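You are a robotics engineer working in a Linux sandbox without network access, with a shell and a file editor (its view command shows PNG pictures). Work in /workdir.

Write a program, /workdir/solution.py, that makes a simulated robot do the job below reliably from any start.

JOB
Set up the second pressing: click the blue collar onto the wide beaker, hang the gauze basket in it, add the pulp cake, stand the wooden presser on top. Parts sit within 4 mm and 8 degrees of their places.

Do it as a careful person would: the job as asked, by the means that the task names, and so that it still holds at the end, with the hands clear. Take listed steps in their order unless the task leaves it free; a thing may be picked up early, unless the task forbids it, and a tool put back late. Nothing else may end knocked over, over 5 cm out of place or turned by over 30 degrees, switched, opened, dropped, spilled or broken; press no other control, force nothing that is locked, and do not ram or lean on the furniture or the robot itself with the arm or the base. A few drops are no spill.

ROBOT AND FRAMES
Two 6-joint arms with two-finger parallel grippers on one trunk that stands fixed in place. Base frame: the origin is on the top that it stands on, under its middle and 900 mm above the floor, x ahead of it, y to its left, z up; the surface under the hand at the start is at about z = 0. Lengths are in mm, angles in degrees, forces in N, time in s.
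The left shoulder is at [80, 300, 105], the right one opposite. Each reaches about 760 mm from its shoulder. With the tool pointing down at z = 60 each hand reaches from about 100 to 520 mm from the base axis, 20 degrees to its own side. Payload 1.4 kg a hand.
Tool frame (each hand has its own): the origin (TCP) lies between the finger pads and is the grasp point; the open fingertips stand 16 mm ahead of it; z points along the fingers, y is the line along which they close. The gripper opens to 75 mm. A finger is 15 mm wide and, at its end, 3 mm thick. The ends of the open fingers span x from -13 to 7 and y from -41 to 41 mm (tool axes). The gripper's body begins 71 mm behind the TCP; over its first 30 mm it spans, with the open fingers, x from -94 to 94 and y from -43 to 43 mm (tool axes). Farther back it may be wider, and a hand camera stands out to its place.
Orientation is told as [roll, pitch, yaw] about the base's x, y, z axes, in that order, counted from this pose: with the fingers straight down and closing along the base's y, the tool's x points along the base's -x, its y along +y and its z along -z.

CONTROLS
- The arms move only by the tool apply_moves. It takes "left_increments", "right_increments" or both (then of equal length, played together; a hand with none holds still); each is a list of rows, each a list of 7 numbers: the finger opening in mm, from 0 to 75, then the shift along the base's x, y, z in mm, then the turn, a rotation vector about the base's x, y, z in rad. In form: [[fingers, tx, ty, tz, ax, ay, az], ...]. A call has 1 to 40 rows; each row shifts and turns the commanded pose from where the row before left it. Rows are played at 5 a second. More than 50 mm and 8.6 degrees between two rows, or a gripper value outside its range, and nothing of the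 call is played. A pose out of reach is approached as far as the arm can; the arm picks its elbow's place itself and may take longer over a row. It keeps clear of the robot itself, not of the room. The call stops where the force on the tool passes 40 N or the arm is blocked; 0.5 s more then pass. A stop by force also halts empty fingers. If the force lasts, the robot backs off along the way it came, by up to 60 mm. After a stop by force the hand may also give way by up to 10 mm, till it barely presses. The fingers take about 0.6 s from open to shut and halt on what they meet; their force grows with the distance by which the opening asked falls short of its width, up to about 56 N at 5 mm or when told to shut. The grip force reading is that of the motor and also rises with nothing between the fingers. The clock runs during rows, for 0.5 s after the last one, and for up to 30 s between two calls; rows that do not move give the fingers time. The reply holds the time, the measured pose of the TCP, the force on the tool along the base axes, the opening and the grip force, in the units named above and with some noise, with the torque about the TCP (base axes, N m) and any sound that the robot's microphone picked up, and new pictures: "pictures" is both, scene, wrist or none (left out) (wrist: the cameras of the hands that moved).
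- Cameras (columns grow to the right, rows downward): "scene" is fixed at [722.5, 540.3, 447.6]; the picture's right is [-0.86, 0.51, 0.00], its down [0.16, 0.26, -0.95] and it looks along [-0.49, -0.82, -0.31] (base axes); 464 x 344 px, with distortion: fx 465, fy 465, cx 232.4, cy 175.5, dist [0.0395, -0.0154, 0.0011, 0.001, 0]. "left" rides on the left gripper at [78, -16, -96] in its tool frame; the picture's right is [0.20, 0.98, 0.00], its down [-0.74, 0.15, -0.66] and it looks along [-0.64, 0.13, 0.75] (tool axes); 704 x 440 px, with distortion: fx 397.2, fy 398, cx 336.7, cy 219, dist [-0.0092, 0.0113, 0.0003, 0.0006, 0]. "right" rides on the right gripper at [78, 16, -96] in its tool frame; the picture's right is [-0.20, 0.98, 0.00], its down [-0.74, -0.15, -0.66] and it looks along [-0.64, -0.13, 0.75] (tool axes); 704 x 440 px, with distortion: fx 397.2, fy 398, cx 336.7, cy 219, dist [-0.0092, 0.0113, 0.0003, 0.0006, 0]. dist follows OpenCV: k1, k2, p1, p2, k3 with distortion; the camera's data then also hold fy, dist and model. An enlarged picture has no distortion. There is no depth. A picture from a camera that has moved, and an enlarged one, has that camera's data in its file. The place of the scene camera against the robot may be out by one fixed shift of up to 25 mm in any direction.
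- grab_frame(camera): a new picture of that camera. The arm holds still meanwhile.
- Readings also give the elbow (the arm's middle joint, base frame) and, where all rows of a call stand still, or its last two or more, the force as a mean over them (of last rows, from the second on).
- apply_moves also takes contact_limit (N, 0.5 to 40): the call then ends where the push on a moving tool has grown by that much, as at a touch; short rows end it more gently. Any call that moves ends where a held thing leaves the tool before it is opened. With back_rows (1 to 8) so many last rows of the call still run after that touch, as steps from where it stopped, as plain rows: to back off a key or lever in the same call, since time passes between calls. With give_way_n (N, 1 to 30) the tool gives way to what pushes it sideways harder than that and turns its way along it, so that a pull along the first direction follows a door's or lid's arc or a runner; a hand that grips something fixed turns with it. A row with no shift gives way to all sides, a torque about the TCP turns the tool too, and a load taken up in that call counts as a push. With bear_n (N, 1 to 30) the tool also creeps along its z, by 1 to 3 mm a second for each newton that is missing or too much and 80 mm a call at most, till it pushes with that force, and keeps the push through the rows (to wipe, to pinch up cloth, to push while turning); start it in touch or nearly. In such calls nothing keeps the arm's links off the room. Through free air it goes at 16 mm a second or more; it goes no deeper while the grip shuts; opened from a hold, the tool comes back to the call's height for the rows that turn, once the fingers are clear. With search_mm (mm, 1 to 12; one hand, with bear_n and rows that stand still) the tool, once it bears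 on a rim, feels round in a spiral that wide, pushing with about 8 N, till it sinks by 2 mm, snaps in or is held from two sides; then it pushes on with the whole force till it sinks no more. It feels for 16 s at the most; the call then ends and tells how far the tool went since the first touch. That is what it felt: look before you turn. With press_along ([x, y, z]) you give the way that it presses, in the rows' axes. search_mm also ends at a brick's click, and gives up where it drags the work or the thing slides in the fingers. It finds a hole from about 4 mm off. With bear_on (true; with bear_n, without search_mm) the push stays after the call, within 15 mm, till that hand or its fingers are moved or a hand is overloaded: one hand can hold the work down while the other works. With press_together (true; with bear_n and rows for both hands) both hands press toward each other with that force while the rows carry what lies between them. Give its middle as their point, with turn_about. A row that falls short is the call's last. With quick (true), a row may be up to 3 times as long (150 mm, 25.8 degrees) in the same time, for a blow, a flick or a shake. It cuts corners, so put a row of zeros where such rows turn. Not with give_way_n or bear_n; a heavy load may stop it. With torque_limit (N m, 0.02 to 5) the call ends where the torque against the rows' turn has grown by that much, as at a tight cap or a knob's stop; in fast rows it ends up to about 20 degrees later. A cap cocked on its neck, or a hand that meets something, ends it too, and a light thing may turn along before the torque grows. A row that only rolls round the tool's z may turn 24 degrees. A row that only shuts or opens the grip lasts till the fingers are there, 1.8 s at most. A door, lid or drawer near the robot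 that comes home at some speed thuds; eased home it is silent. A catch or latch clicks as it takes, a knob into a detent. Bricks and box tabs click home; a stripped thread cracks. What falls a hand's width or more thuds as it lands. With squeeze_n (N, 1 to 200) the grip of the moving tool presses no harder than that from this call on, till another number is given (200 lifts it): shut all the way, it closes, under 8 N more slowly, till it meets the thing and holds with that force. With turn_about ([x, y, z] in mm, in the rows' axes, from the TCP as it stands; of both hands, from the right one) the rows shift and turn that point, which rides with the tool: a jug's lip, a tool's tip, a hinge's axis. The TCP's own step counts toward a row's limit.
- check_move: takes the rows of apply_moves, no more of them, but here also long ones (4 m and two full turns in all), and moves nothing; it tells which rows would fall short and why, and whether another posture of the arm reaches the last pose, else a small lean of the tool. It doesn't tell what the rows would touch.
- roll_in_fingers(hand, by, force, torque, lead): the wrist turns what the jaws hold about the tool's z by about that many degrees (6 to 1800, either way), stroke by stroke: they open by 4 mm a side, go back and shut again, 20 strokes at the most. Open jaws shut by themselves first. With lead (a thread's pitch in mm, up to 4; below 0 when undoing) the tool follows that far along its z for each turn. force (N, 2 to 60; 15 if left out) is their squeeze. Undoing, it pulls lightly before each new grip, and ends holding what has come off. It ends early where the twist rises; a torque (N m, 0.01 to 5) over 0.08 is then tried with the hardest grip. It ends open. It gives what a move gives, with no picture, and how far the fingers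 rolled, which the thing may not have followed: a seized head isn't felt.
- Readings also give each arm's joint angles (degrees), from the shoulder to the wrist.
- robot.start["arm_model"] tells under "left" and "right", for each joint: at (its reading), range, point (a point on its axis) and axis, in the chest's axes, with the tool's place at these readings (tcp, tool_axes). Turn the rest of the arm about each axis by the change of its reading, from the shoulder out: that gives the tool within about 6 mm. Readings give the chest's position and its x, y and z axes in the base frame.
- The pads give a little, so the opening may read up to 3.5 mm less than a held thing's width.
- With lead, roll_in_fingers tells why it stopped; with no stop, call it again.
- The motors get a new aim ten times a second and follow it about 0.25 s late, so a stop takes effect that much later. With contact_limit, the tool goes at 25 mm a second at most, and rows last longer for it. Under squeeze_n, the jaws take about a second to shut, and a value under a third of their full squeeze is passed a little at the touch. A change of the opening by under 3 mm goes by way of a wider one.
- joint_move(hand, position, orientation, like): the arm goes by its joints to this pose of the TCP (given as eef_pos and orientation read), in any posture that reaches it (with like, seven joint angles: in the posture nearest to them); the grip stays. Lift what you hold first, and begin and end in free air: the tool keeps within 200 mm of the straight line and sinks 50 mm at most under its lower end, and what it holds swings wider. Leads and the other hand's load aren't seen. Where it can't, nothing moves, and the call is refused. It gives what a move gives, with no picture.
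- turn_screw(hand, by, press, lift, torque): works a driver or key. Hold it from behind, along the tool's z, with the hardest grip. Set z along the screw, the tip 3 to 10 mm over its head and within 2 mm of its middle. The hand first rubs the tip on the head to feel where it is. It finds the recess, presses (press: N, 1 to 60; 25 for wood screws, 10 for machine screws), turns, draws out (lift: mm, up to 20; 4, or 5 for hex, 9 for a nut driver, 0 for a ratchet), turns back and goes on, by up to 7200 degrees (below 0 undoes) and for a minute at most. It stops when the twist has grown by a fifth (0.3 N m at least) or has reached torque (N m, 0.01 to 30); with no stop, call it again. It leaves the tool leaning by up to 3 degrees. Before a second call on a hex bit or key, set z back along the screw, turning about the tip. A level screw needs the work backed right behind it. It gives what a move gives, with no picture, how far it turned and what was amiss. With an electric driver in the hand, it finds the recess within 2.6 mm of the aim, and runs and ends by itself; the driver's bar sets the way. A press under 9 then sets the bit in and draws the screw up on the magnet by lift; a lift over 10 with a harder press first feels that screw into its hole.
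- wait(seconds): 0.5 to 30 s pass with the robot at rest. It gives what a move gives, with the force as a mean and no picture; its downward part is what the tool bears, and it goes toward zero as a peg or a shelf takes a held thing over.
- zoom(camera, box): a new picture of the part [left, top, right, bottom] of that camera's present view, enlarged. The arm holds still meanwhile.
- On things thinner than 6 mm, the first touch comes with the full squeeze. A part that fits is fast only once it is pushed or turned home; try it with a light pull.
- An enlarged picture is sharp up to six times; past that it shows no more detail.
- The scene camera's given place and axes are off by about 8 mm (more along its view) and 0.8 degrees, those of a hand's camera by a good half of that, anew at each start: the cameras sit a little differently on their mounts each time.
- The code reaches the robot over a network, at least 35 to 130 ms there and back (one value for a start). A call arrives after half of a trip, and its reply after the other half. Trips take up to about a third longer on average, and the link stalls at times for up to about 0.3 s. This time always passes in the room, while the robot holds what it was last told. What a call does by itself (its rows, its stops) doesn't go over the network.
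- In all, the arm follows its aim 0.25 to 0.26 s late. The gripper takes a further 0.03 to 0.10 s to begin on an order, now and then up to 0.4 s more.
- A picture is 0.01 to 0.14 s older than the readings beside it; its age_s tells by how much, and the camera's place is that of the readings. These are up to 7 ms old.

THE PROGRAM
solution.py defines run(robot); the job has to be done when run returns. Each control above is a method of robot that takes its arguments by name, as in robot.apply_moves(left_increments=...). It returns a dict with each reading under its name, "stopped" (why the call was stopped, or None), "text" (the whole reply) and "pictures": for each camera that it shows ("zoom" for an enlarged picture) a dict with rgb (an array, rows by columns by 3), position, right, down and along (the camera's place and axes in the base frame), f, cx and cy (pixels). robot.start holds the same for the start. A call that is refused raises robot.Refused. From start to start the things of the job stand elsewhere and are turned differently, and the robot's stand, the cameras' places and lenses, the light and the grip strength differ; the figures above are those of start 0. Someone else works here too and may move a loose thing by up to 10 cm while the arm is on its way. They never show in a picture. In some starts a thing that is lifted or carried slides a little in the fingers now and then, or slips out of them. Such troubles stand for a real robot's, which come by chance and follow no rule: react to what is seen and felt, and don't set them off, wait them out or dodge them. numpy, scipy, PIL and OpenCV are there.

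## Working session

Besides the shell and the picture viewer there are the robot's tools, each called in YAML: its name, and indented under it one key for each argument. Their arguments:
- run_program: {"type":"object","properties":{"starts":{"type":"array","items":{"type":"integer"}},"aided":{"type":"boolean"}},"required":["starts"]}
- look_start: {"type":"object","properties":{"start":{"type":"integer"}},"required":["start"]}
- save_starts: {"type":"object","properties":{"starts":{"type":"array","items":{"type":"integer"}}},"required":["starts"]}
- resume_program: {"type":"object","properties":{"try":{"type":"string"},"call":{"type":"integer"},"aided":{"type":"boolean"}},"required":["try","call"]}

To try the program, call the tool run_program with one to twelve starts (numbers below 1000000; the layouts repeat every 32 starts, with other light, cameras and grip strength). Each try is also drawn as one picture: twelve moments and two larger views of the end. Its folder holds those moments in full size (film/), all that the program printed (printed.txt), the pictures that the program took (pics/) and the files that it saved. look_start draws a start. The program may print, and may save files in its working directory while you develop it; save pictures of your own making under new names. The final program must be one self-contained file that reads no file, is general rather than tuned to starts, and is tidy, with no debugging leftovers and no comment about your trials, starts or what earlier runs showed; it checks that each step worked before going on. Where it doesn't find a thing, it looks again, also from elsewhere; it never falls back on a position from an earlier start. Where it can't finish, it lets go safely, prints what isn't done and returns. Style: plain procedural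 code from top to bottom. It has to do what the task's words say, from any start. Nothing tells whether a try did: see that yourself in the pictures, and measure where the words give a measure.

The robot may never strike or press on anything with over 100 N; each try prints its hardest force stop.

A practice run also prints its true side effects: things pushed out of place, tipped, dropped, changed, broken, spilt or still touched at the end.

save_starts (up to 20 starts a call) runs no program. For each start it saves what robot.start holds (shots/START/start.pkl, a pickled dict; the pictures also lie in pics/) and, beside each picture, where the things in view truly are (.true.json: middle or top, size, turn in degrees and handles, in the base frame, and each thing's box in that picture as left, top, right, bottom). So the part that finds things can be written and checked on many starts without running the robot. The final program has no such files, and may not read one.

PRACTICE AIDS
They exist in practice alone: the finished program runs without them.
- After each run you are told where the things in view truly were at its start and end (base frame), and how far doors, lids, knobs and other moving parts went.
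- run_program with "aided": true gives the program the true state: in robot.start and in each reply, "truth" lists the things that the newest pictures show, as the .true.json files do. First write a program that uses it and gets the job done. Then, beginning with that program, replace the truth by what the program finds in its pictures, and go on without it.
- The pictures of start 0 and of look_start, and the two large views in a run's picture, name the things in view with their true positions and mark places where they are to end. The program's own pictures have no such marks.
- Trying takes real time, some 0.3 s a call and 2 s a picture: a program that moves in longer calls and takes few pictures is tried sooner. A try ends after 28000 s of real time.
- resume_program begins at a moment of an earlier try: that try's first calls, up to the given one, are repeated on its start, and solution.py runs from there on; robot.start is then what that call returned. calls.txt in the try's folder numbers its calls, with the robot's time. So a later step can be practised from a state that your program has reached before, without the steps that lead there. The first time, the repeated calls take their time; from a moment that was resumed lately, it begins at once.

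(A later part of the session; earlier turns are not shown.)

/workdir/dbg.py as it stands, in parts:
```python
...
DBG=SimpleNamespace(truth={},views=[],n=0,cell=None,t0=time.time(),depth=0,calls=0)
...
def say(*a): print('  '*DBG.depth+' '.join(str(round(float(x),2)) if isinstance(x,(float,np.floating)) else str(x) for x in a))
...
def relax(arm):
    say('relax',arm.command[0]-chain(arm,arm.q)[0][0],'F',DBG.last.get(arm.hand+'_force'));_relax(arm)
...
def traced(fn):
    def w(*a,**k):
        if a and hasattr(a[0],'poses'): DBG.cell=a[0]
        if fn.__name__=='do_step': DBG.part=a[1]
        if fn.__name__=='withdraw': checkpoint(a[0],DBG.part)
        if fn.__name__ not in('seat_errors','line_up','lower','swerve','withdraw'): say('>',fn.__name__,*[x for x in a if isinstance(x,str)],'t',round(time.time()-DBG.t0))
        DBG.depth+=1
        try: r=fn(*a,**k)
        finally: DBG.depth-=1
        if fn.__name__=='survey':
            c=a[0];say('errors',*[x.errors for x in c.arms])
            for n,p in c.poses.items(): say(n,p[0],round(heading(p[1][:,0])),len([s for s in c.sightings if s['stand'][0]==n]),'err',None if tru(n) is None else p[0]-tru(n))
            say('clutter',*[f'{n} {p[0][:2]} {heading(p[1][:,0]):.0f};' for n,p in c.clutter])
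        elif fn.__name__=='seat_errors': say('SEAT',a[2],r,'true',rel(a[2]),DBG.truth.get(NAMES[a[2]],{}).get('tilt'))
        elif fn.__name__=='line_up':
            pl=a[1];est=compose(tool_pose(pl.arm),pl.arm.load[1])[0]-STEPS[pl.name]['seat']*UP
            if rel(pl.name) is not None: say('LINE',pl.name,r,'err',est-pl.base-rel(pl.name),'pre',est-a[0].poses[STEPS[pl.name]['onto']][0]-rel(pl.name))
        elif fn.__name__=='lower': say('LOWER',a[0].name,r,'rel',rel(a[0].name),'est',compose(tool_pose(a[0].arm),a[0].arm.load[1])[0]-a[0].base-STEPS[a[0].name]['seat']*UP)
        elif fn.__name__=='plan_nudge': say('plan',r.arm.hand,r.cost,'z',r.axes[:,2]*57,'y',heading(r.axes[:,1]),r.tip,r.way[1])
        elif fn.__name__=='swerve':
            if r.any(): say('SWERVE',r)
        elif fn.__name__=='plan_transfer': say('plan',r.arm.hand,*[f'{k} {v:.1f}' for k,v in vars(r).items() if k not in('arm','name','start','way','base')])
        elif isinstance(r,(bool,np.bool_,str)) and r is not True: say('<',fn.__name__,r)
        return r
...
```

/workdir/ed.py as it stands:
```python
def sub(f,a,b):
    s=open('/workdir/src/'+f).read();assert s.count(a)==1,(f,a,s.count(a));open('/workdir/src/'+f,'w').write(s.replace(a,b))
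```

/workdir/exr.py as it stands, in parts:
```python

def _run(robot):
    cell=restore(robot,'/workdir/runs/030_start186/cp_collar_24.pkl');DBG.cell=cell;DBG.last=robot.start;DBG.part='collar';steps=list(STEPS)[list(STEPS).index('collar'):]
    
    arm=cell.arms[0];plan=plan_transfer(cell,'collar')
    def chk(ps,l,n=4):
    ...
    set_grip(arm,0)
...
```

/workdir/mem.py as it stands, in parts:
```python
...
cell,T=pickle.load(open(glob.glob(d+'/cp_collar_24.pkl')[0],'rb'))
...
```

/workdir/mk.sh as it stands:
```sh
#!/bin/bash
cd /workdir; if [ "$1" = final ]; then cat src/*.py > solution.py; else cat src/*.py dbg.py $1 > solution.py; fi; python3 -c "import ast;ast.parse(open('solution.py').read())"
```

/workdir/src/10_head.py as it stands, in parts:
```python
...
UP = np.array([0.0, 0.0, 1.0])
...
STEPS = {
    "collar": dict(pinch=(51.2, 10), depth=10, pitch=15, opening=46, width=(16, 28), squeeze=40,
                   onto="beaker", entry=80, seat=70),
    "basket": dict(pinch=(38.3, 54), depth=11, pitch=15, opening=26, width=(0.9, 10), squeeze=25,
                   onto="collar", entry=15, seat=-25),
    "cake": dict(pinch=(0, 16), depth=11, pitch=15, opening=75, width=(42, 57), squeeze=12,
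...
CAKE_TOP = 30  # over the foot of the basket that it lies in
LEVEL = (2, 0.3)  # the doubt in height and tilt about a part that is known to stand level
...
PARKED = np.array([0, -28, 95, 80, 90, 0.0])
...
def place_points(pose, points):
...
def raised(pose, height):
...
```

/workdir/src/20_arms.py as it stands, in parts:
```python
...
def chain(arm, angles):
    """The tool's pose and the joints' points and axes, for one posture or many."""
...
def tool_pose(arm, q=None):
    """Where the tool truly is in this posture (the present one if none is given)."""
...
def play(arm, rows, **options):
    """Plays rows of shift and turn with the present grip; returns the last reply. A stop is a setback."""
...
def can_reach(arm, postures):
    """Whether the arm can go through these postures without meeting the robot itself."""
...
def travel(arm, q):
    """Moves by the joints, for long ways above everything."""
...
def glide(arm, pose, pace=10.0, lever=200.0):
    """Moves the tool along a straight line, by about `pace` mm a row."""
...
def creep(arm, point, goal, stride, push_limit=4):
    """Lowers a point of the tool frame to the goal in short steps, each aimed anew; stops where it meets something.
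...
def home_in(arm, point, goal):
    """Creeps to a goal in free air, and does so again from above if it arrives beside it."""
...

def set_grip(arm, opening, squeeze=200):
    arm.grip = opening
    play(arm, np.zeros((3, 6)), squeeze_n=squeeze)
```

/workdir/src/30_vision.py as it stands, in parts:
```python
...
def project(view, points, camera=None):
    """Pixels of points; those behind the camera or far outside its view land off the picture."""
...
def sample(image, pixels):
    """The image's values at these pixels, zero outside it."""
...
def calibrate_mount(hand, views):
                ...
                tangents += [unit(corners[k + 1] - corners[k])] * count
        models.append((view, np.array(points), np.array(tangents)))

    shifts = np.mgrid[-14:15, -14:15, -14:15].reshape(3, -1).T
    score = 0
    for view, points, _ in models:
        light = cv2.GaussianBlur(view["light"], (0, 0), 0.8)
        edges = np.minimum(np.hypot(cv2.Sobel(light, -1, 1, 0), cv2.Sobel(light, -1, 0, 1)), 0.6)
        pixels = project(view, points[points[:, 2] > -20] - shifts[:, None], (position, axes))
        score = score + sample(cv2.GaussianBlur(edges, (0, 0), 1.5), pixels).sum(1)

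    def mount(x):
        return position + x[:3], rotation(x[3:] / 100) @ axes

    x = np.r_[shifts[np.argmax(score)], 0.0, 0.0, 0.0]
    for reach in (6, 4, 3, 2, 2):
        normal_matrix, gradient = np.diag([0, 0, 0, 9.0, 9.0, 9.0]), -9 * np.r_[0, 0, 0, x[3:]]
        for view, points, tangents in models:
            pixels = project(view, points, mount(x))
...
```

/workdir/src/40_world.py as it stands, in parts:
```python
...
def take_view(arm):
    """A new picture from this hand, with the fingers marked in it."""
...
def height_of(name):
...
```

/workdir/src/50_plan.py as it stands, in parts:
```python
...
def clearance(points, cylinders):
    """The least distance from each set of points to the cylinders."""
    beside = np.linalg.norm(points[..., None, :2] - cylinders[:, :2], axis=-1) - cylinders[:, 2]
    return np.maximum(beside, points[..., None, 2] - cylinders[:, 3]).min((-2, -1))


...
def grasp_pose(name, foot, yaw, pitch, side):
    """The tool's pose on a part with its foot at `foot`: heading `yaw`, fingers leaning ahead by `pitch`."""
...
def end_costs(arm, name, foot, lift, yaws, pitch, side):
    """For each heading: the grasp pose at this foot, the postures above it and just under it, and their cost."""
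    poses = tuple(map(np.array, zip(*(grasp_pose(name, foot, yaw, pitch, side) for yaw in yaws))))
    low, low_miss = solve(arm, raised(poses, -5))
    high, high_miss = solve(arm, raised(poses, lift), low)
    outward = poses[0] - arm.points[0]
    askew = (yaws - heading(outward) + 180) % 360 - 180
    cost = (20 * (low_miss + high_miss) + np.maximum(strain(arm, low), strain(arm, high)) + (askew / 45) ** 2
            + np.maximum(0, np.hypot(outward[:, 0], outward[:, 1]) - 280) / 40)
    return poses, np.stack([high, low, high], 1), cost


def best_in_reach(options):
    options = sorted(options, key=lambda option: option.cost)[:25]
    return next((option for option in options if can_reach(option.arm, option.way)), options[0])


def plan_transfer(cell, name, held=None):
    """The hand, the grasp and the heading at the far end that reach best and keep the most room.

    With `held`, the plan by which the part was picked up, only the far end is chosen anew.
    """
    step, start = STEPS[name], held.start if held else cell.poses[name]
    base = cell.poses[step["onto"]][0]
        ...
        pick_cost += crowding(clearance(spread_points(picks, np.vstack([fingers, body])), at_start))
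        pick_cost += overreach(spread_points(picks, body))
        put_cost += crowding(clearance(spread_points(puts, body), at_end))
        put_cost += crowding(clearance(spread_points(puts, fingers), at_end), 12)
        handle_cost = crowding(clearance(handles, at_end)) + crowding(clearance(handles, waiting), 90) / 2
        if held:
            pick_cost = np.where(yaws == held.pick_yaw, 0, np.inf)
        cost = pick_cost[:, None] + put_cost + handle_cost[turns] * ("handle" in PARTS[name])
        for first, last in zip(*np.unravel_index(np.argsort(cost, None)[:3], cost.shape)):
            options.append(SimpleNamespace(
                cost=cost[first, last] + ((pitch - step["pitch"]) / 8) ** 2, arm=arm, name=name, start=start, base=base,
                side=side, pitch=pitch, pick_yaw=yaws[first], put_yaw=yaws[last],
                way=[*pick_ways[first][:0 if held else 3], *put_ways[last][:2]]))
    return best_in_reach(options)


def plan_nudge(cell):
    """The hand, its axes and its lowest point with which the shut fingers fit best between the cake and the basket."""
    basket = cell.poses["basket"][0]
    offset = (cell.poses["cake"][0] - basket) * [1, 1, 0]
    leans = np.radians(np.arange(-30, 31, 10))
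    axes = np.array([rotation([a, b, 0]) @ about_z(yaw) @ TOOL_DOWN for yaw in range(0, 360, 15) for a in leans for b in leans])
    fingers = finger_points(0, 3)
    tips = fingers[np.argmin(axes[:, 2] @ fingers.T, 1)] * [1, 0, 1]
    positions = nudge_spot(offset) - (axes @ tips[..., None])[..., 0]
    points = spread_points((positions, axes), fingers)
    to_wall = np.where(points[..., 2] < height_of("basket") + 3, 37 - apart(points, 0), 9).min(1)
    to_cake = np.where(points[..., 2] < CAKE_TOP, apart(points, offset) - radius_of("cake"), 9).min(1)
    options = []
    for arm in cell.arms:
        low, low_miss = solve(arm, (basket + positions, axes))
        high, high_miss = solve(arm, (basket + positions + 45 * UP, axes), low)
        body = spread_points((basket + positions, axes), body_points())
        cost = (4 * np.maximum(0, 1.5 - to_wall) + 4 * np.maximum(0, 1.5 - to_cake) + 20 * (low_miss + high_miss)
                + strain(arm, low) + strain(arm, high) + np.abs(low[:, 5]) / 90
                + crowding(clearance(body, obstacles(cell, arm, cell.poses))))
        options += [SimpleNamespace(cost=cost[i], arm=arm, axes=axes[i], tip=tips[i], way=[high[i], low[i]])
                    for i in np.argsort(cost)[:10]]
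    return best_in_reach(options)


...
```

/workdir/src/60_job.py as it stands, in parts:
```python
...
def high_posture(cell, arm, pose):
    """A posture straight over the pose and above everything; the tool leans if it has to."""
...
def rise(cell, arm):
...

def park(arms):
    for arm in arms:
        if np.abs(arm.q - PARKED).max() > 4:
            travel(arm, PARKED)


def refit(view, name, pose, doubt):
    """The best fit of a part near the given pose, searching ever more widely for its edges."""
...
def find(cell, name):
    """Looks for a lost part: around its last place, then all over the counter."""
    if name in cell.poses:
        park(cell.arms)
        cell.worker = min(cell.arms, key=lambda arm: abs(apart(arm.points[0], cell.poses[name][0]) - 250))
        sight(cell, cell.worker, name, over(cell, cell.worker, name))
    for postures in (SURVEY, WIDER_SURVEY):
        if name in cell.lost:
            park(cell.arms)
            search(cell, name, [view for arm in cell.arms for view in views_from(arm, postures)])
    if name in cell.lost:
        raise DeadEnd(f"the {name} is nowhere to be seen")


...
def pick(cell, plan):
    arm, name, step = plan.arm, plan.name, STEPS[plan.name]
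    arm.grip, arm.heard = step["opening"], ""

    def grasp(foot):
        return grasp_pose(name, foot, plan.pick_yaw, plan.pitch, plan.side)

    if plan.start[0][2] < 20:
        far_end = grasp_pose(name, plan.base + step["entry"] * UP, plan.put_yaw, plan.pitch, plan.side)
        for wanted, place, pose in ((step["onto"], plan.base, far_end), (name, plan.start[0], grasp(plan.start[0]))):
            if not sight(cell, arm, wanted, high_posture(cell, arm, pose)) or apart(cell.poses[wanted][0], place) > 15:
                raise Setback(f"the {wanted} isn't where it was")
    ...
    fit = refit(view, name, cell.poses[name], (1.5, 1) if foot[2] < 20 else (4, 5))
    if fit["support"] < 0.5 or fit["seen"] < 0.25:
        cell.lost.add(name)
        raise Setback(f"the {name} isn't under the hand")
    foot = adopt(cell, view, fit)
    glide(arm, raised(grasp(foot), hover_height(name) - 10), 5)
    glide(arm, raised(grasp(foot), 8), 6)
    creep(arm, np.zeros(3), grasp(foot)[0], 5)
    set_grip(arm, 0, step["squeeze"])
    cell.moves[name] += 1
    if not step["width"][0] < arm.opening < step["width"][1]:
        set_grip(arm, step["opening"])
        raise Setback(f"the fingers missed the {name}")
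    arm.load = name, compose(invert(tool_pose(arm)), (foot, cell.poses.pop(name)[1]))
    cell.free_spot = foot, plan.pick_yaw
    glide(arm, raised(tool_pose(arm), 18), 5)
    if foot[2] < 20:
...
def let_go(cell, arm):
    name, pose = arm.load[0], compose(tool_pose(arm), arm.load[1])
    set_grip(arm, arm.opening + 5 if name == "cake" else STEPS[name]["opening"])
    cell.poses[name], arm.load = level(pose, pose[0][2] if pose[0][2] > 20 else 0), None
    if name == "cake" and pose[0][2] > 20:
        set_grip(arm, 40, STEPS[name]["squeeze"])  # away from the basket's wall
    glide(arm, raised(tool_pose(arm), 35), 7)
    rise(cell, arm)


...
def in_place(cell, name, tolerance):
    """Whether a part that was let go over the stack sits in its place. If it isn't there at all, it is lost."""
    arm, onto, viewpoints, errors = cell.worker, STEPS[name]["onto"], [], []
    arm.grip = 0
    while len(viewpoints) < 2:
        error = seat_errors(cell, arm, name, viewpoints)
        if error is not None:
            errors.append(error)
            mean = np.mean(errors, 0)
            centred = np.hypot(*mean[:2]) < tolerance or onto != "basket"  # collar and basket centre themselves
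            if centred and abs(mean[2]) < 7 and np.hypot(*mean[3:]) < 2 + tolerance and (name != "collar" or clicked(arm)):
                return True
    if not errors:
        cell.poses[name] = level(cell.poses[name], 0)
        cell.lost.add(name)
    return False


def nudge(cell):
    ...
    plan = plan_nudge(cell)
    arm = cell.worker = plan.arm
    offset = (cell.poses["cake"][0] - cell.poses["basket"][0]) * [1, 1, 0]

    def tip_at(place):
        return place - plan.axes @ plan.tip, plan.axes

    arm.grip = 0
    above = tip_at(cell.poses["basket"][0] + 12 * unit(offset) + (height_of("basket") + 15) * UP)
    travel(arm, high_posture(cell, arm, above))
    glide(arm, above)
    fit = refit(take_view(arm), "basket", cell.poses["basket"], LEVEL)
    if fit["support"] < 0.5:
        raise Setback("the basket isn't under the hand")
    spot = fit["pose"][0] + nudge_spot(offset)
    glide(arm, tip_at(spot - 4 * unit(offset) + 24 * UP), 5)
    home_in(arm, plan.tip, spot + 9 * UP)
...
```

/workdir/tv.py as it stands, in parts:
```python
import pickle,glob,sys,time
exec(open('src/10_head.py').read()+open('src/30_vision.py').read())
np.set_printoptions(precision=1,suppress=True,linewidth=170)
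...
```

```bash
cd /workdir && cat > e1.py <<'E'
from ed import sub
sub('50_plan.py','''def best_in_reach(options):
    options = sorted(options, key=lambda option: option.cost)[:25]
    return next((option for option in options if can_reach(option.arm, option.way)), options[0])
''','''def best_in_reach(options):
    """The cheapest option whose ways are all clear of the robot itself, with the fingers as they are now."""
    options, clear = sorted(options, key=lambda option: option.cost), {}

    def is_clear(arm, way):
        if way.tobytes() not in clear:
            clear[way.tobytes()] = len(clear) < 60 and can_reach(arm, way)
        return clear[way.tobytes()]

    return next((option for option in options if all(is_clear(option.arm, way) for way in option.ways)), options[0])
''')
sub('50_plan.py','''    return poses, np.stack([high, low, high], 1), cost
''','''    return poses, np.stack([high, low], 1), cost
''')
sub('50_plan.py','''np.argsort(cost, None)[:3], cost.shape)):''','''np.argsort(cost, None)[:24], cost.shape)):''')
sub('50_plan.py','''                way=[*pick_ways[first][:0 if held else 3], *put_ways[last][:2]]))''','''                ways=[put_ways[last]] if held else [pick_ways[first], put_ways[last]]))''')
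sub('50_plan.py','''tip=tips[i], way=[high[i], low[i]])''','''tip=tips[i], ways=[np.array([high[i], low[i]])])''')
sub('50_plan.py','''    beside = np.linalg.norm(points[..., None, :2] - cylinders[:, :2], axis=-1) - cylinders[:, 2]
    return np.maximum(beside, points[..., None, 2] - cylinders[:, 3]).min((-2, -1))
''','''    return np.min([np.maximum(np.hypot(points[..., 0] - x, points[..., 1] - y) - radius, points[..., 2] - top).min(-1)
                   for x, y, radius, top in cylinders], 0)
''')
sub('30_vision.py','''        pixels = project(view, points[points[:, 2] > -20] - shifts[:, None], (position, axes))
        score = score + sample(cv2.GaussianBlur(edges, (0, 0), 1.5), pixels).sum(1)
''','''        edges = cv2.GaussianBlur(edges, (0, 0), 1.5)
        for point in points[points[:, 2] > -20]:
            score = score + sample(edges, project(view, point - shifts, (position, axes)))
''')
sub('60_job.py','''def park(arms):
    for arm in arms:
        if np.abs(arm.q - PARKED).max() > 4:
            travel(arm, PARKED)
''','''def park(arms, opening=None):
    """Takes the arms out of the way, and sets their fingers if an opening is given."""
    for arm in arms:
        arm.grip = arm.grip if opening is None else opening
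        if np.abs(arm.q - PARKED).max() > 4:
            travel(arm, PARKED)
        if abs(arm.opening - arm.grip) > 2:
            set_grip(arm, arm.grip)
''')
sub('60_job.py','''    park(cell.arms)
    plan = plan_nudge(cell)''','''    park(cell.arms, 0)
    plan = plan_nudge(cell)''')
sub('60_job.py','''    arm.grip = 0
    above = tip_at''','''    above = tip_at''')
sub('60_job.py','''            park(cell.arms)
            plan = plan_transfer(cell, name)''','''            park(cell.arms, STEPS[name]["opening"])
            plan = plan_transfer(cell, name)''')
sub('60_job.py','''    arm.grip, arm.heard = step["opening"], ""
''','''    arm.heard = ""
''')
E
python3 e1.py; sed -i "s/r.way\[1\]/r.ways[0][1]/; s/'start','way','base'/'start','ways','base'/" dbg.py; python3 mem.py; ./lg.sh 030_start164 "do_step cake" "do_step presser" | grep -v "^ [HW]" | cut -c1-170 | tail -62
```

```text
base MB 95
views 57 MB 0.17 s
{'light': dtype('float32'), 'blue': dtype('float32'), 'steel': dtype('float32'), 'pulp': dtype('float32'), 'grain': dtype('float32'), 'wood': dtype('float32'), 'red': dtype('float32'), 'free': dtype('float32')}
mount 6 MB 0.3 s
search 68 MB 2.45 s
plan 0 MB 2.47 s
viewpoint 46 MB 0.11 s
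nudge 26 MB 0.86 s
 fit basket seen 0.62 sup 0.79 [229. -34.2 43.5] tilt [-0.2 -0. ] moved [0.8 1.5 -1.5] err [2. 0.7 -1.5]
 LINE cake True err [-0.6 0.2 2.5] pre [0.2 1.7 1. ]
 relax [0.4 1.2 -8.1] F [1.7, 0.2, 1.3]
 LOWER cake True rel [1. -0.2 24. ] est [0. 0.4 27.6]
 > in_place cake t 621
 view 36 call 183 tcp [173.8 -0.5 154. ] open 0.0 F [-1.3, -4.3, -2.6] 19.5 cake [236. -31. 49.] t0
 fit basket seen 1.0 sup 0.88 [228.8 -33.3 42.5] tilt [0.2 0. ] moved [0.6 2.3 -2.5] err [1.8 1.5 -2.5]
 fit cake seen 0.73 sup 0.62 [235.4 -30.2 46.5] tilt [0. 0.] moved [-1.7 -0.1 0. ] err [-0.6 0.8 -2.5]
 SEAT cake [6.6 3.2 0. 0. 0. ] true [9. 3.8 0. ] 0
 view 37 call 185 tcp [290.3 -24.1 192.7] open 0.0 F [-3.3, -1.6, -2.1] 18.9 cake [236. -31. 49.] t0
 fit basket seen 0.65 sup 0.85 [228.6 -34.5 42. ] tilt [0.1 0. ] moved [-0.2 -1.2 -3. ] err [1.6 0.3 -3. ]
 fit cake seen 1.0 sup 0.84 [236.5 -30.1 46.1] tilt [0. -0.] moved [-0.3 -0. 0. ] err [0.5 0.9 -2.9]
 SEAT cake [8. 4.5 0. 0. -0. ] true [9. 3.8 0. ] 0
 < in_place False
 > nudge t 633
 > plan_nudge t 636
 plan left 25.94 z [19.4 -9.7 -52.7] y 17.23 [7.5 -0. 16.5] [66.5 15.6 95.9 49.7 102. -10.5]
 view 38 call 189 tcp [235.4 -32.4 132.4] open 0.0 F [2.3, -4.3, 1.6] 34.3 cake [236. -31. 49.] t0
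 fit basket seen 0.8 sup 0.58 [229.4 -35.3 45. ] tilt [0. 0.2] moved [0.8 -0.7 0. ] err [2.4 -0.4 0. ]
 relax [2.1 3.7 -16. ] F [-1.5, -1.4, 8.0]
 relax [-2.2 2.9 -1.2] F [1.5, -3.3, 2.3]
 > in_place cake t 666
 view 39 call 205 tcp [262.3 -44.4 170.4] open 0.0 F [-0.3, 5.7, -3.1] 34.2 cake [237. -31. 49.] t0
 fit basket seen 0.79 sup 0.73 [230.2 -35.2 45.7] tilt [0.2 0.1] moved [1.6 -0.7 0.7] err [2.2 -0.4 0.7]
 fit cake seen 0.77 sup 0.8 [238.5 -32.7 50.4] tilt [-0. 0.] moved [0.5 0.9 0. ] err [1.5 -1.7 1.4]
 SEAT cake [8.3 2.1 0. -0. 0. ] true [9. 3.8 0. ] 0
 view 40 call 207 tcp [262.8 -44.2 286.5] open 0.0 F [0.5, -2.4, 3.0] 34.0 cake [237. -31. 49.] t0
 fit basket seen 1.0 sup 0.87 [230.9 -35. 46.4] tilt [0.2 0. ] moved [0.7 0.2 1.4] err [2.9 -0.2 1.4]
 fit cake seen 0.71 sup 0.96 [238.2 -32.3 50.4] tilt [0. 0.] moved [1.6 0.7 -0. ] err [1.2 -1.3 1.4]
 SEAT cake [7.3 2.7 -0. 0. 0. ] true [9. 3.8 0. ] 0
 < in_place False
 > nudge t 678
 MISS 208 [-1.9 0.4 0.3 0.1 -1.6 -1.2] F [1.4, -1.8, 2.2]
 > plan_nudge t 685
 plan right 21.67 z [9.7 19.4 -52.7] y -152.09 [7.5 0. 16.5] [61.8 -1.4 116.6 40.3 89.6 -58. ]
 view 41 call 211 tcp [235.5 -30.4 134.8] open 0.0 F [1.6, 2.0, 1.7] 19.1 cake [237. -31. 49.] t0
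 fit basket seen 0.78 sup 0.79 [230. -33.9 43.5] tilt [0.4 0.3] moved [-0.9 1.1 -1.5] err [2. 0.9 -1.5]
 relax [-3.8 -0.4 -4.1] F [2.3, 2.5, 1.8]
 relax [-1.5 -3. 0.3] F [2.4, 2.7, 0.5]
 > in_place cake t 723
 view 42 call 226 tcp [255.2 1.2 195.2] open 0.0 F [0.1, -4.3, -3.8] 19.4 cake [237. -31. 49.] t0
 fit basket seen 1.0 sup 0.75 [230.7 -33.5 45.7] tilt [0.2 0.1] moved [-0.2 1.5 0.7] err [2.7 1.3 0.7]
 fit cake seen 1.0 sup 0.71 [237.5 -29.5 49.6] tilt [0. -0.] moved [0.2 0.3 -0. ] err [0.5 1.5 0.6]
 SEAT cake [6.8 4.1 -0. 0. -0. ] true [9. 3.8 0. ] 0
 view 43 call 228 tcp [269. 17.1 206. ] open 0.0 F [-1.4, -5.7, -3.4] 19.2 cake [237. -31. 49.] t0
 fit basket seen 1.0 sup 0.75 [230.3 -34.2 44.8] tilt [0.2 0.1] moved [-0.5 -0.7 -0.2] err [2.3 0.6 -0.2]
 fit cake seen 1.0 sup 0.9 [237.8 -30.3 48.9] tilt [0. -0.] moved [0.2 -0.5 0. ] err [0.8 0.7 -0.1]
 SEAT cake [7.5 3.9 0. 0. -0. ] true [9. 3.8 0. ] 0
 < in_place False
 > nudge t 736
 MISS 229 [-1.3 -0.2 0.6 -0.4 -1.6 -1.3] F [0.7, 2.4, 2.8]
 > plan_nudge t 743
 plan left 22.73 z [19.4 -9.7 -52.7] y 17.23 [7.5 -0. 16.5] [66.3 16. 95.5 49.7 102. -10.8]
 view 44 call 232 tcp [237.4 -33.3 133.4] open 0.0 F [1.4, -5.4, 1.1] 33.9 cake [237. -31. 49.] t0
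 fit basket seen 0.79 sup 0.55 [229.8 -35. 45. ] tilt [0. 0.2] moved [-0.5 -0.7 0. ] err [1.8 -0.1 0. ]
 relax [3.9 3.4 -14.4] F [-1.9, -0.9, 4.3]
 relax [-2.9 1.1 -0.2] F [2.1, -2.4, 1.3]
 > in_place cake t 781
 view 45 call 248 tcp [263.5 -43.8 179.2] open 0.0 F [-0.7, 6.0, -3.5] 34.0 cake [231. -34. 49.] t0
 fit basket seen 0.76 sup 0.64 [231.3 -35. 45.3] tilt [0.2 0.1] moved [1. -0.8 0.3] err [2.3 -0.2 0.3]
 fit cake seen 0.97 sup 0.67 [232.6 -35.6 49.3] tilt [0. 0.] moved [1.4 -0.5 0. ] err [1.6 -1.6 0.3]
 SEAT cake [1.3 -0.1 0.7 0. 0. ] true [2. 0.8 0. ] 0
```

```bash
cd /workdir && cat > t2.py <<'E'
import glob,re,numpy as np
np.set_printoptions(precision=1,suppress=True)
num=r'[-+]?\d*\.?\d+'
def vec(s): return np.array([float(x) for x in re.findall(r'-?\d+\.?\d*',s)])
for d in sorted(glob.glob('runs/0[23]*')):
    try: L=open(d+'/printed.txt').read().splitlines()
    except: continue
    plan=None;low=None;lastH=None
    for l in L:
        if re.match(r'\s*plan (left|right) cost',l): plan=l.split()
        if re.match(r'\s*H ',l): lastH=l
        if 'LOWER cake' in l and 'rel [' in l: low=vec(l.split('rel')[1].split('est')[0]);p=plan;H=lastH
        if 'SEAT cake' in l and low is not None and 'true [' in l:
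            t=vec(l.split('true')[1].split(']')[0]);yaw=float(p[p.index('put_yaw')+1]);a=np.radians(yaw)
            dd=(t-low)[:2];print(d[5:],p[1],'pitch',p[p.index('pitch')+1],'low',low,'end',t,'ahead/left',np.array([dd@[np.cos(a),np.sin(a)],dd@[-np.sin(a),np.cos(a)]]),H.split('inhand')[1]);low=None
E
python3 t2.py
```

```text
025_start111 left pitch 15.0 low [-1.3  0.9 22. ] end [ 2.3 -8.9  0. ] ahead/left [10.3 -1.8]  [ 7.1  1.1 15.4] tilt 2 open 50.2
028_start128 right pitch 8.0 low [ 0.   0.4 25. ] end [0.  0.4 0. ] ahead/left [0. 0.]  [-0.9  1.9 13.1] tilt 0 open 50.4
028_start147 right pitch 8.0 low [-1.  -0.8 25. ] end [-1.7  1.5  0. ] ahead/left [-2.1  1.1]  [-0.5 -1.3 11.4] tilt 1 open 50.7
028_start158 right pitch 15.0 low [ 0.4  0.6 27. ] end [ 0.6 -0.   0. ] ahead/left [-0.3 -0.6]  [ 2.7 -0.  12.3] tilt 0 open 51.2
028_start41 right pitch 8.0 low [ 1.1 -1.4 27. ] end [ 1.1 -1.4  0. ] ahead/left [0. 0.]  [ 1.2 -0.4 13.3] tilt 0 open 50.7
029_start139 left pitch 15.0 low [ 0.6  0.4 29. ] end [0.6 0.4 0. ] ahead/left [0. 0.]  [ 1.6 -0.4 11.2] tilt 1 open 51.1
029_start146 right pitch 0.0 low [-0.4  0.6 31. ] end [-0.4  0.6  0. ] ahead/left [0. 0.]  [ 1.  -0.4 12.4] tilt 1 open 50.7
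029_start152 right pitch 30.0 low [-2.  -1.8 30. ] end [-2.  -7.8  0. ] ahead/left [-5.2 -3. ]  [ 5.7 -0.1 11.2] tilt 4 open 51.0
029_start162 right pitch 15.0 low [ 0.   1.2 30. ] end [ 0.  -0.8  0. ] ahead/left [-1.7 -1. ]  [ 4.2  0.2 13. ] tilt 2 open 50.9
029_start163 right pitch 15.0 low [-0.7 -0.1 30. ] end [ 0.3 -0.1  0. ] ahead/left [ 0.3 -1. ]  [ 5.4 -0.1 15. ] tilt 1 open 50.8
029_start173 right pitch 15.0 low [ 0.8 -1.7 31. ] end [ 0.8 -4.7  0. ] ahead/left [-2.1  2.1]  [ 3.  -0.9 13. ] tilt 3 open 50.8
029_start176 right pitch 15.0 low [ 0.4 -0.3 32. ] end [-0.6 -0.3  0. ] ahead/left [-0.5  0.9]  [ 3.7  0.5 10. ] tilt 0 open 51.4
030_start149 right pitch 8.0 low [ 0.2  0.9 25. ] end [1.2 0.9 0. ] ahead/left [ 0.7 -0.7]  [ 3.   0.1 12.9] tilt 0 open 50.4
030_start164 right pitch 15.0 low [ 1.  -0.2 24. ] end [9.  3.8 0. ] ahead/left [ 7.5 -4.9]  [ 2.4 -0.1 14.3] tilt 1 open 50.4
030_start172 right pitch 0.0 low [ 1.5 -0.4 33. ] end [ 1.5 -0.4  0. ] ahead/left [0. 0.]  [ 1.4 -1.7 12.4] tilt 1 open 51.2
030_start175 right pitch 15.0 low [-1.   0.1 29. ] end [1.  2.1 0. ] ahead/left [ 2.7 -0.7]  [ 0.3 -1.1 12.6] tilt 0 open 50.8
030_start182 left pitch 22.0 low [-2.4  0.8 34. ] end [-2.4  0.8  0. ] ahead/left [0. 0.]  [ 3.4 -2.2  9.5] tilt 2 open 51.1
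030_start186 left pitch 8.0 low [ 0.   0.5 33. ] end [0.  0.5 0. ] ahead/left [0. 0.]  [ 3.6 -0.4 10.9] tilt 1 open 51.1
030_start188 left pitch 8.0 low [-0.  -0.8 31. ] end [-0.   0.2  0. ] ahead/left [-0.7  0.7]  [ 1.   0.7 12.1] tilt 2 open 51.2
```

```bash
cd /workdir && for r in 030_start164 025_start111 029_start152 030_start149; do echo == $r; grep -B7 -A4 "LOWER cake" runs/$r/printed.txt | sed 's/  */ /g' | cut -c1-150; done
```

```text
== 030_start164
 H 172 rel [-0. 0.8 39. ] t 323.0 z 115 inhand [ 1.5 0.8 14.5] tilt 1 open 50.5
 H 173 rel [ 1. -0.2 35. ] t 324.0 z 112 inhand [ 1.9 0.7 13.9] tilt 1 open 50.4
 H 174 rel [ 1. -0.2 31. ] t 325.0 z 107 inhand [ 2.2 0.6 14.4] tilt 1 open 50.4
 H 175 rel [ 1. -0.2 27. ] t 326.0 z 104 inhand [ 1.8 0.6 13.9] tilt 1 open 50.4
 H 176 rel [ 1. -0.2 24. ] t 326.9 z 101 inhand [ 1.7 0.5 14.3] tilt 1 open 50.4
 relax [ 0.4 1.2 -8.1] F [1.7, 0.2, 1.3]
 H 177 rel [ 1. -0.2 24. ] t 327.9 z 101 inhand [ 2.4 -0.1 14.3] tilt 1 open 50.4
 LOWER cake True rel [ 1. -0.2 24. ] est [ 0. 0.4 27.6]
 H 178 rel [9. 3.8 0. ] t 329.3 z 101 inhand [ 2.2 -4.8 40.4] tilt 0 open 55.1
 > in_place cake t 621
 view 36 call 183 tcp [173.8 -0.5 154. ] open 0.0 F [-1.3, -4.3, -2.6] 19.5 cake [236. -31. 49.] t0
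 fit basket seen 1.0 sup 0.88 [228.8 -33.3 42.5] tilt [0.2 0. ] moved [ 0.6 2.3 -2.5] err [ 1.8 1.5 -2.5]
== 025_start111
 H 139 rel [-2.3 -0.1 36. ] t 287.3 z 116 inhand [ 6.9 0.7 16. ] tilt 2 open 50.2
 H 140 rel [-2.3 -1.1 33. ] t 288.4 z 114 inhand [ 6.8 0.9 15.5] tilt 2 open 50.2
 H 141 rel [-1.3 -0.1 30. ] t 289.5 z 110 inhand [ 6.4 1.2 15. ] tilt 2 open 50.2
 H 142 rel [-1.3 0.9 27. ] t 290.5 z 107 inhand [ 6.9 1.7 15.9] tilt 2 open 50.2
 H 143 rel [-1.3 0.9 22. ] t 291.6 z 102 inhand [ 7. 1.7 15.9] tilt 2 open 50.2
 relax [ 3.6 2.5 -8.2] F [-1.0, 0.4, 0.3]
 H 144 rel [-1.3 0.9 22. ] t 292.7 z 102 inhand [ 7.1 1.1 15.4] tilt 2 open 50.2
 LOWER cake True rel [-1.3 0.9 22. ] est [ 0.7 0.8 25.7]
 H 145 rel [-0.3 0.9 0. ] t 294.1 z 102 inhand [11.4 -0. 38. ] tilt 0 open 54.0
 > in_place cake t 428
 view 34 call 149 tcp [202.9 -18.4 176.1] open 0.0 F [-2.6, 4.2, -3.3] 45.7 cake [231. 5. 49.] t0
 fit basket seen 0.96 sup 0.76 [229.6 9.9 42.4] tilt [-0.4 0.6] moved [-0.4 -1.6 -2.6] err [ 0.9 -4. -2.6]
== 029_start152
 H 183 rel [-1. -2.8 27. ] t 398.4 z 104 inhand [ 4.9 0.5 12.2] tilt 4 open 51.0
 H 184 rel [-1. -0.8 38. ] t 400.1 z 116 inhand [ 5.5 1.2 11.3] tilt 4 open 51.0
 H 185 rel [-2. -2.8 33. ] t 401.8 z 110 inhand [ 5.5 1.3 11.9] tilt 4 open 51.0
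 H 186 rel [-1. -0.8 32. ] t 403.1 z 109 inhand [ 5.1 0.6 11.9] tilt 4 open 51.0
 H 187 rel [-2. -1.8 30. ] t 404.3 z 107 inhand [ 5.5 1.7 11.7] tilt 4 open 51.0
 relax [-3.4 1.3 3. ] F [1.6, 3.3, 0.3]
 H 188 rel [-2. -1.8 30. ] t 405.6 z 107 inhand [ 5.7 -0.1 11.2] tilt 4 open 51.0
 LOWER cake True rel [-2. -1.8 30. ] est [-1. 0.9 32.3]
 H 189 rel [-2. -7.8 0. ] t 407.2 z 107 inhand [25.6 -2.1 36.9] tilt 0 open 55.8
 > in_place cake t 1331
 view 35 call 193 tcp [196.7 32.4 224.3] open 0.0 F [-1.5, 0.4, -2.4] 44.4 cake [227. 58. 49.] t0
 fit basket seen 1.0 sup 0.84 [229.6 67.2 44.8] tilt [ 0.3 -0.1] moved [-0.7 0.2 -0.2] err [ 0.5 1.4 -0.2]
== 030_start149
 H 147 rel [ 0.2 0.9 39. ] t 331.1 z 114 inhand [ 2.2 -0.6 13.2] tilt 0 open 50.4
 H 148 rel [ 1.2 0.9 36. ] t 332.1 z 112 inhand [ 2.3 -0.7 13.4] tilt 0 open 50.4
 H 149 rel [ 1.2 0.9 33. ] t 333.0 z 108 inhand [ 1.8 -0.6 12.8] tilt 0 open 50.4
 H 150 rel [-0.8 -0.1 30. ] t 334.0 z 106 inhand [ 2.5 -0.8 13.5] tilt 1 open 50.4
 H 151 rel [ 1.2 0.9 25. ] t 334.9 z 101 inhand [ 2.3 -0.9 12.7] tilt 0 open 50.4
 relax [-2.1 5. -7.5] F [-0.5, -1.4, 2.1]
 H 152 rel [ 0.2 0.9 25. ] t 335.9 z 100 inhand [ 3. 0.1 12.9] tilt 0 open 50.4
 LOWER cake True rel [ 0.2 0.9 25. ] est [ 1. 0.1 27.4]
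 H 153 rel [1.2 0.9 0. ] t 337.3 z 100 inhand [ 5.5 -1. 37.8] tilt 0 open 52.7
 > in_place cake t 586
 view 36 call 158 tcp [ 261.3 -304.3 177.1] open 0.0 F [1.2, -0.3, 1.4] 13.9 cake [ 229. -286. 49.] t0
 fit basket seen 1.0 sup 0.74 [ 228.5 -285.8 42.2] tilt [0.3 0.1] moved [ 0.5 -0.9 -2.8] err [ 0.7 1.1 -2.8]
```

```bash
cd /workdir && ls runs/030_start164/*.pkl && cat > e1.py <<'E'
from ed import sub
sub('20_arms.py','''def set_grip(arm, opening, squeeze=200):
    arm.grip = opening
    play(arm, np.zeros((3, 6)), squeeze_n=squeeze)
''','''def set_grip(arm, opening, **options):
    arm.grip = opening
    play(arm, np.zeros((3, 6)), **options)
''')
sub('60_job.py','''    set_grip(arm, 0, step["squeeze"])''','''    set_grip(arm, 0, squeeze_n=step["squeeze"])''')
sub('60_job.py','''        set_grip(arm, 40, STEPS[name]["squeeze"])  # away''','''        set_grip(arm, 40)  # away''')
E
python3 e1.py; grep "plan " runs/030_start164/printed.txt
```

```text
runs/030_start164/cp_basket_106.pkl
runs/030_start164/cp_basket_143.pkl
runs/030_start164/cp_cake_145.pkl
runs/030_start164/cp_cake_181.pkl
runs/030_start164/cp_cake_203.pkl
runs/030_start164/cp_cake_223.pkl
runs/030_start164/cp_cake_245.pkl
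runs/030_start164/cp_collar_104.pkl
runs/030_start164/cp_collar_24.pkl
runs/030_start164/cp_collar_31.pkl
runs/030_start164/cp_presser_248.pkl
runs/030_start164/cp_presser_282.pkl
runs/030_start164/cp_presser_284.pkl
runs/030_start164/views.pkl
  plan left cost 4.4 side 1.0 pitch 8.0 pick_yaw -45.0 put_yaw -15.0
  plan right cost 10.9 side -1.0 pitch 0.0 pick_yaw 0.0 put_yaw 30.0
  plan right cost 1.9 side -1.0 pitch 8.0 pick_yaw 60.0 put_yaw 45.0
  plan right cost 4.8 side 1.0 pitch 15.0 pick_yaw 15.0 put_yaw 60.0
    plan left 25.94 z [ 19.4  -9.7 -52.7] y 17.23 [ 7.5 -0.  16.5] [ 66.5  15.6  95.9  49.7 102.  -10.5]
    plan right 21.67 z [  9.7  19.4 -52.7] y -152.09 [ 7.5  0.  16.5] [ 61.8  -1.4 116.6  40.3  89.6 -58. ]
    plan left 22.73 z [ 19.4  -9.7 -52.7] y 17.23 [ 7.5 -0.  16.5] [ 66.3  16.   95.5  49.7 102.  -10.8]
  plan right cost 13.4 side 1.0 pitch 15.0 pick_yaw 105.0 put_yaw 60.0
```

```bash
cd /workdir && cat > exd.txt <<'E'
arm=cell.worker;DBG.watch='cake';in_place(cell,'cake',2.6)
    def drag(goal,push):
        basket=cell.poses['basket'][0]
        offset=(cell.poses['cake'][0]-basket)*[1,1,0]
        axes=grasp_pose('cake',basket,60,15,1)[1]
        tip=np.array([1.,0,16.3])
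        above=(basket+offset+(height_of('basket')+15)*UP-axes@tip,axes)
        travel(arm,high_posture(cell,arm,above));glide(arm,above)
        fit=refit(take_view(arm),'basket',cell.poses['basket'],LEVEL)
        spot=fit['pose'][0]+offset+CAKE_TOP*UP
        home_in(arm,tip,spot+8*UP)
        say('creep',creep(arm,tip,spot-12*UP,3,push_limit=push))
        end=place_points(tool_pose(arm),tip)-offset+goal
        for _ in range(6):
            way=(end-place_points(tool_pose(arm),tip))*[1,1,0]
            say('way',way,'cmd',arm.command[0]-chain(arm,arm.q)[0][0])
            if np.linalg.norm(way)<1: break
            glide(arm,(tool_pose(arm)[0]+way*min(1,4/np.linalg.norm(way)),tool_pose(arm)[1]),4)
        relax(arm);glide(arm,raised(tool_pose(arm),40),7);rise(cell,arm)
        in_place(cell,'cake',2.6)
    drag(np.zeros(3),3)
    drag(np.array([-6,6,0.]),2)
    drag(np.zeros(3),4)
    return
E
python3 res.py 030_start164 cake_181 "$(cat exd.txt)"
```

```text
030_start164 call 199
```

resume_program:
  try: "030_start164"
  call: 199
  aided: true

```text
start 164: the program ran to its end; ended at 452 s after 99 calls; force stops 0; side effects: none; picture: runs/033_start164/film.png
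truly, at the start (base frame, mm): wide steel beaker middle [228.0, -35.0, 40.0], turned -90.0 degrees; gauze basket middle [211.0, -201.0, 30.0], turned -98.0 degrees; pulp cake middle [376.0, -122.0, 15.0], turned -86.0 degrees; wooden presser middle [345.0, -5.0, 39.0], turned -90.0 degrees; blue collar middle [209.0, 135.0, 8.0], turned 167.0 degrees; steel tumbler middle [344.0, -237.0, 53.0], turned -90.0 degrees; square bowl middle [341.0, 367.0, 32.0], turned -78.0 degrees; strainer middle [448.0, 156.0, 76.0], turned -139.0 degrees; mixer cord middle [497.0, -273.0, 18.0]; coconut pulp middle [512.0, 209.0, 67.0]; steel pot middle [513.0, 211.0, 50.0], turned -90.0 degrees; square plate middle [296.0, 406.0, 8.0], turned -85.0 degrees; chilli paste bowl middle [235.0, 347.0, 18.0], turned -90.0 degrees; steel saucer middle [376.0, -122.0, 4.0], turned -86.0 degrees; peeled garlic clove middle [230.0, -381.0, 8.0]; garlic bowl middle [220.0, -380.0, 12.0], turned -90.0 degrees
truly, at the end (base frame, mm): wide steel beaker middle [228.0, -35.0, 40.0], turned -90.0 degrees; gauze basket middle [212.0, -67.0, 75.0], turned -115.0 degrees; pulp cake middle [227.0, -34.0, 62.0], turned -48.0 degrees; wooden presser middle [345.0, -5.0, 39.0], turned -90.0 degrees; blue collar middle [196.0, -44.0, 78.0], turned -165.0 degrees; chilli paste bowl middle [235.0, 347.0, 18.0], turned -90.0 degrees; square bowl middle [341.0, 367.0, 32.0], turned -78.0 degrees; steel saucer middle [376.0, -122.0, 4.0], turned -86.0 degrees; square plate middle [296.0, 406.0, 8.0], turned -85.0 degrees; strainer middle [448.0, 156.0, 76.0], turned -139.0 degrees; steel tumbler middle [344.0, -237.0, 53.0], turned -90.0 degrees; coconut pulp middle [512.0, 209.0, 67.0]; steel pot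 middle [513.0, 211.0, 50.0], turned -90.0 degrees; garlic bowl middle [220.0, -380.0, 12.0], turned -90.0 degrees; peeled garlic clove middle [230.0, -381.0, 8.0]; teaspoon middle [500.0, 515.0, 7.0], turned -6.0 degrees
truly, parts that move: mixer speed dial turns from 0 (shut) to 105 (open) degrees: -0 at the start, -0 to -0 on the way, -0 at the end; mixer reset button slides from 0 (shut) to 3 (open) mm: -0 at the start, -0 to -0 on the way, -0 at the end
```

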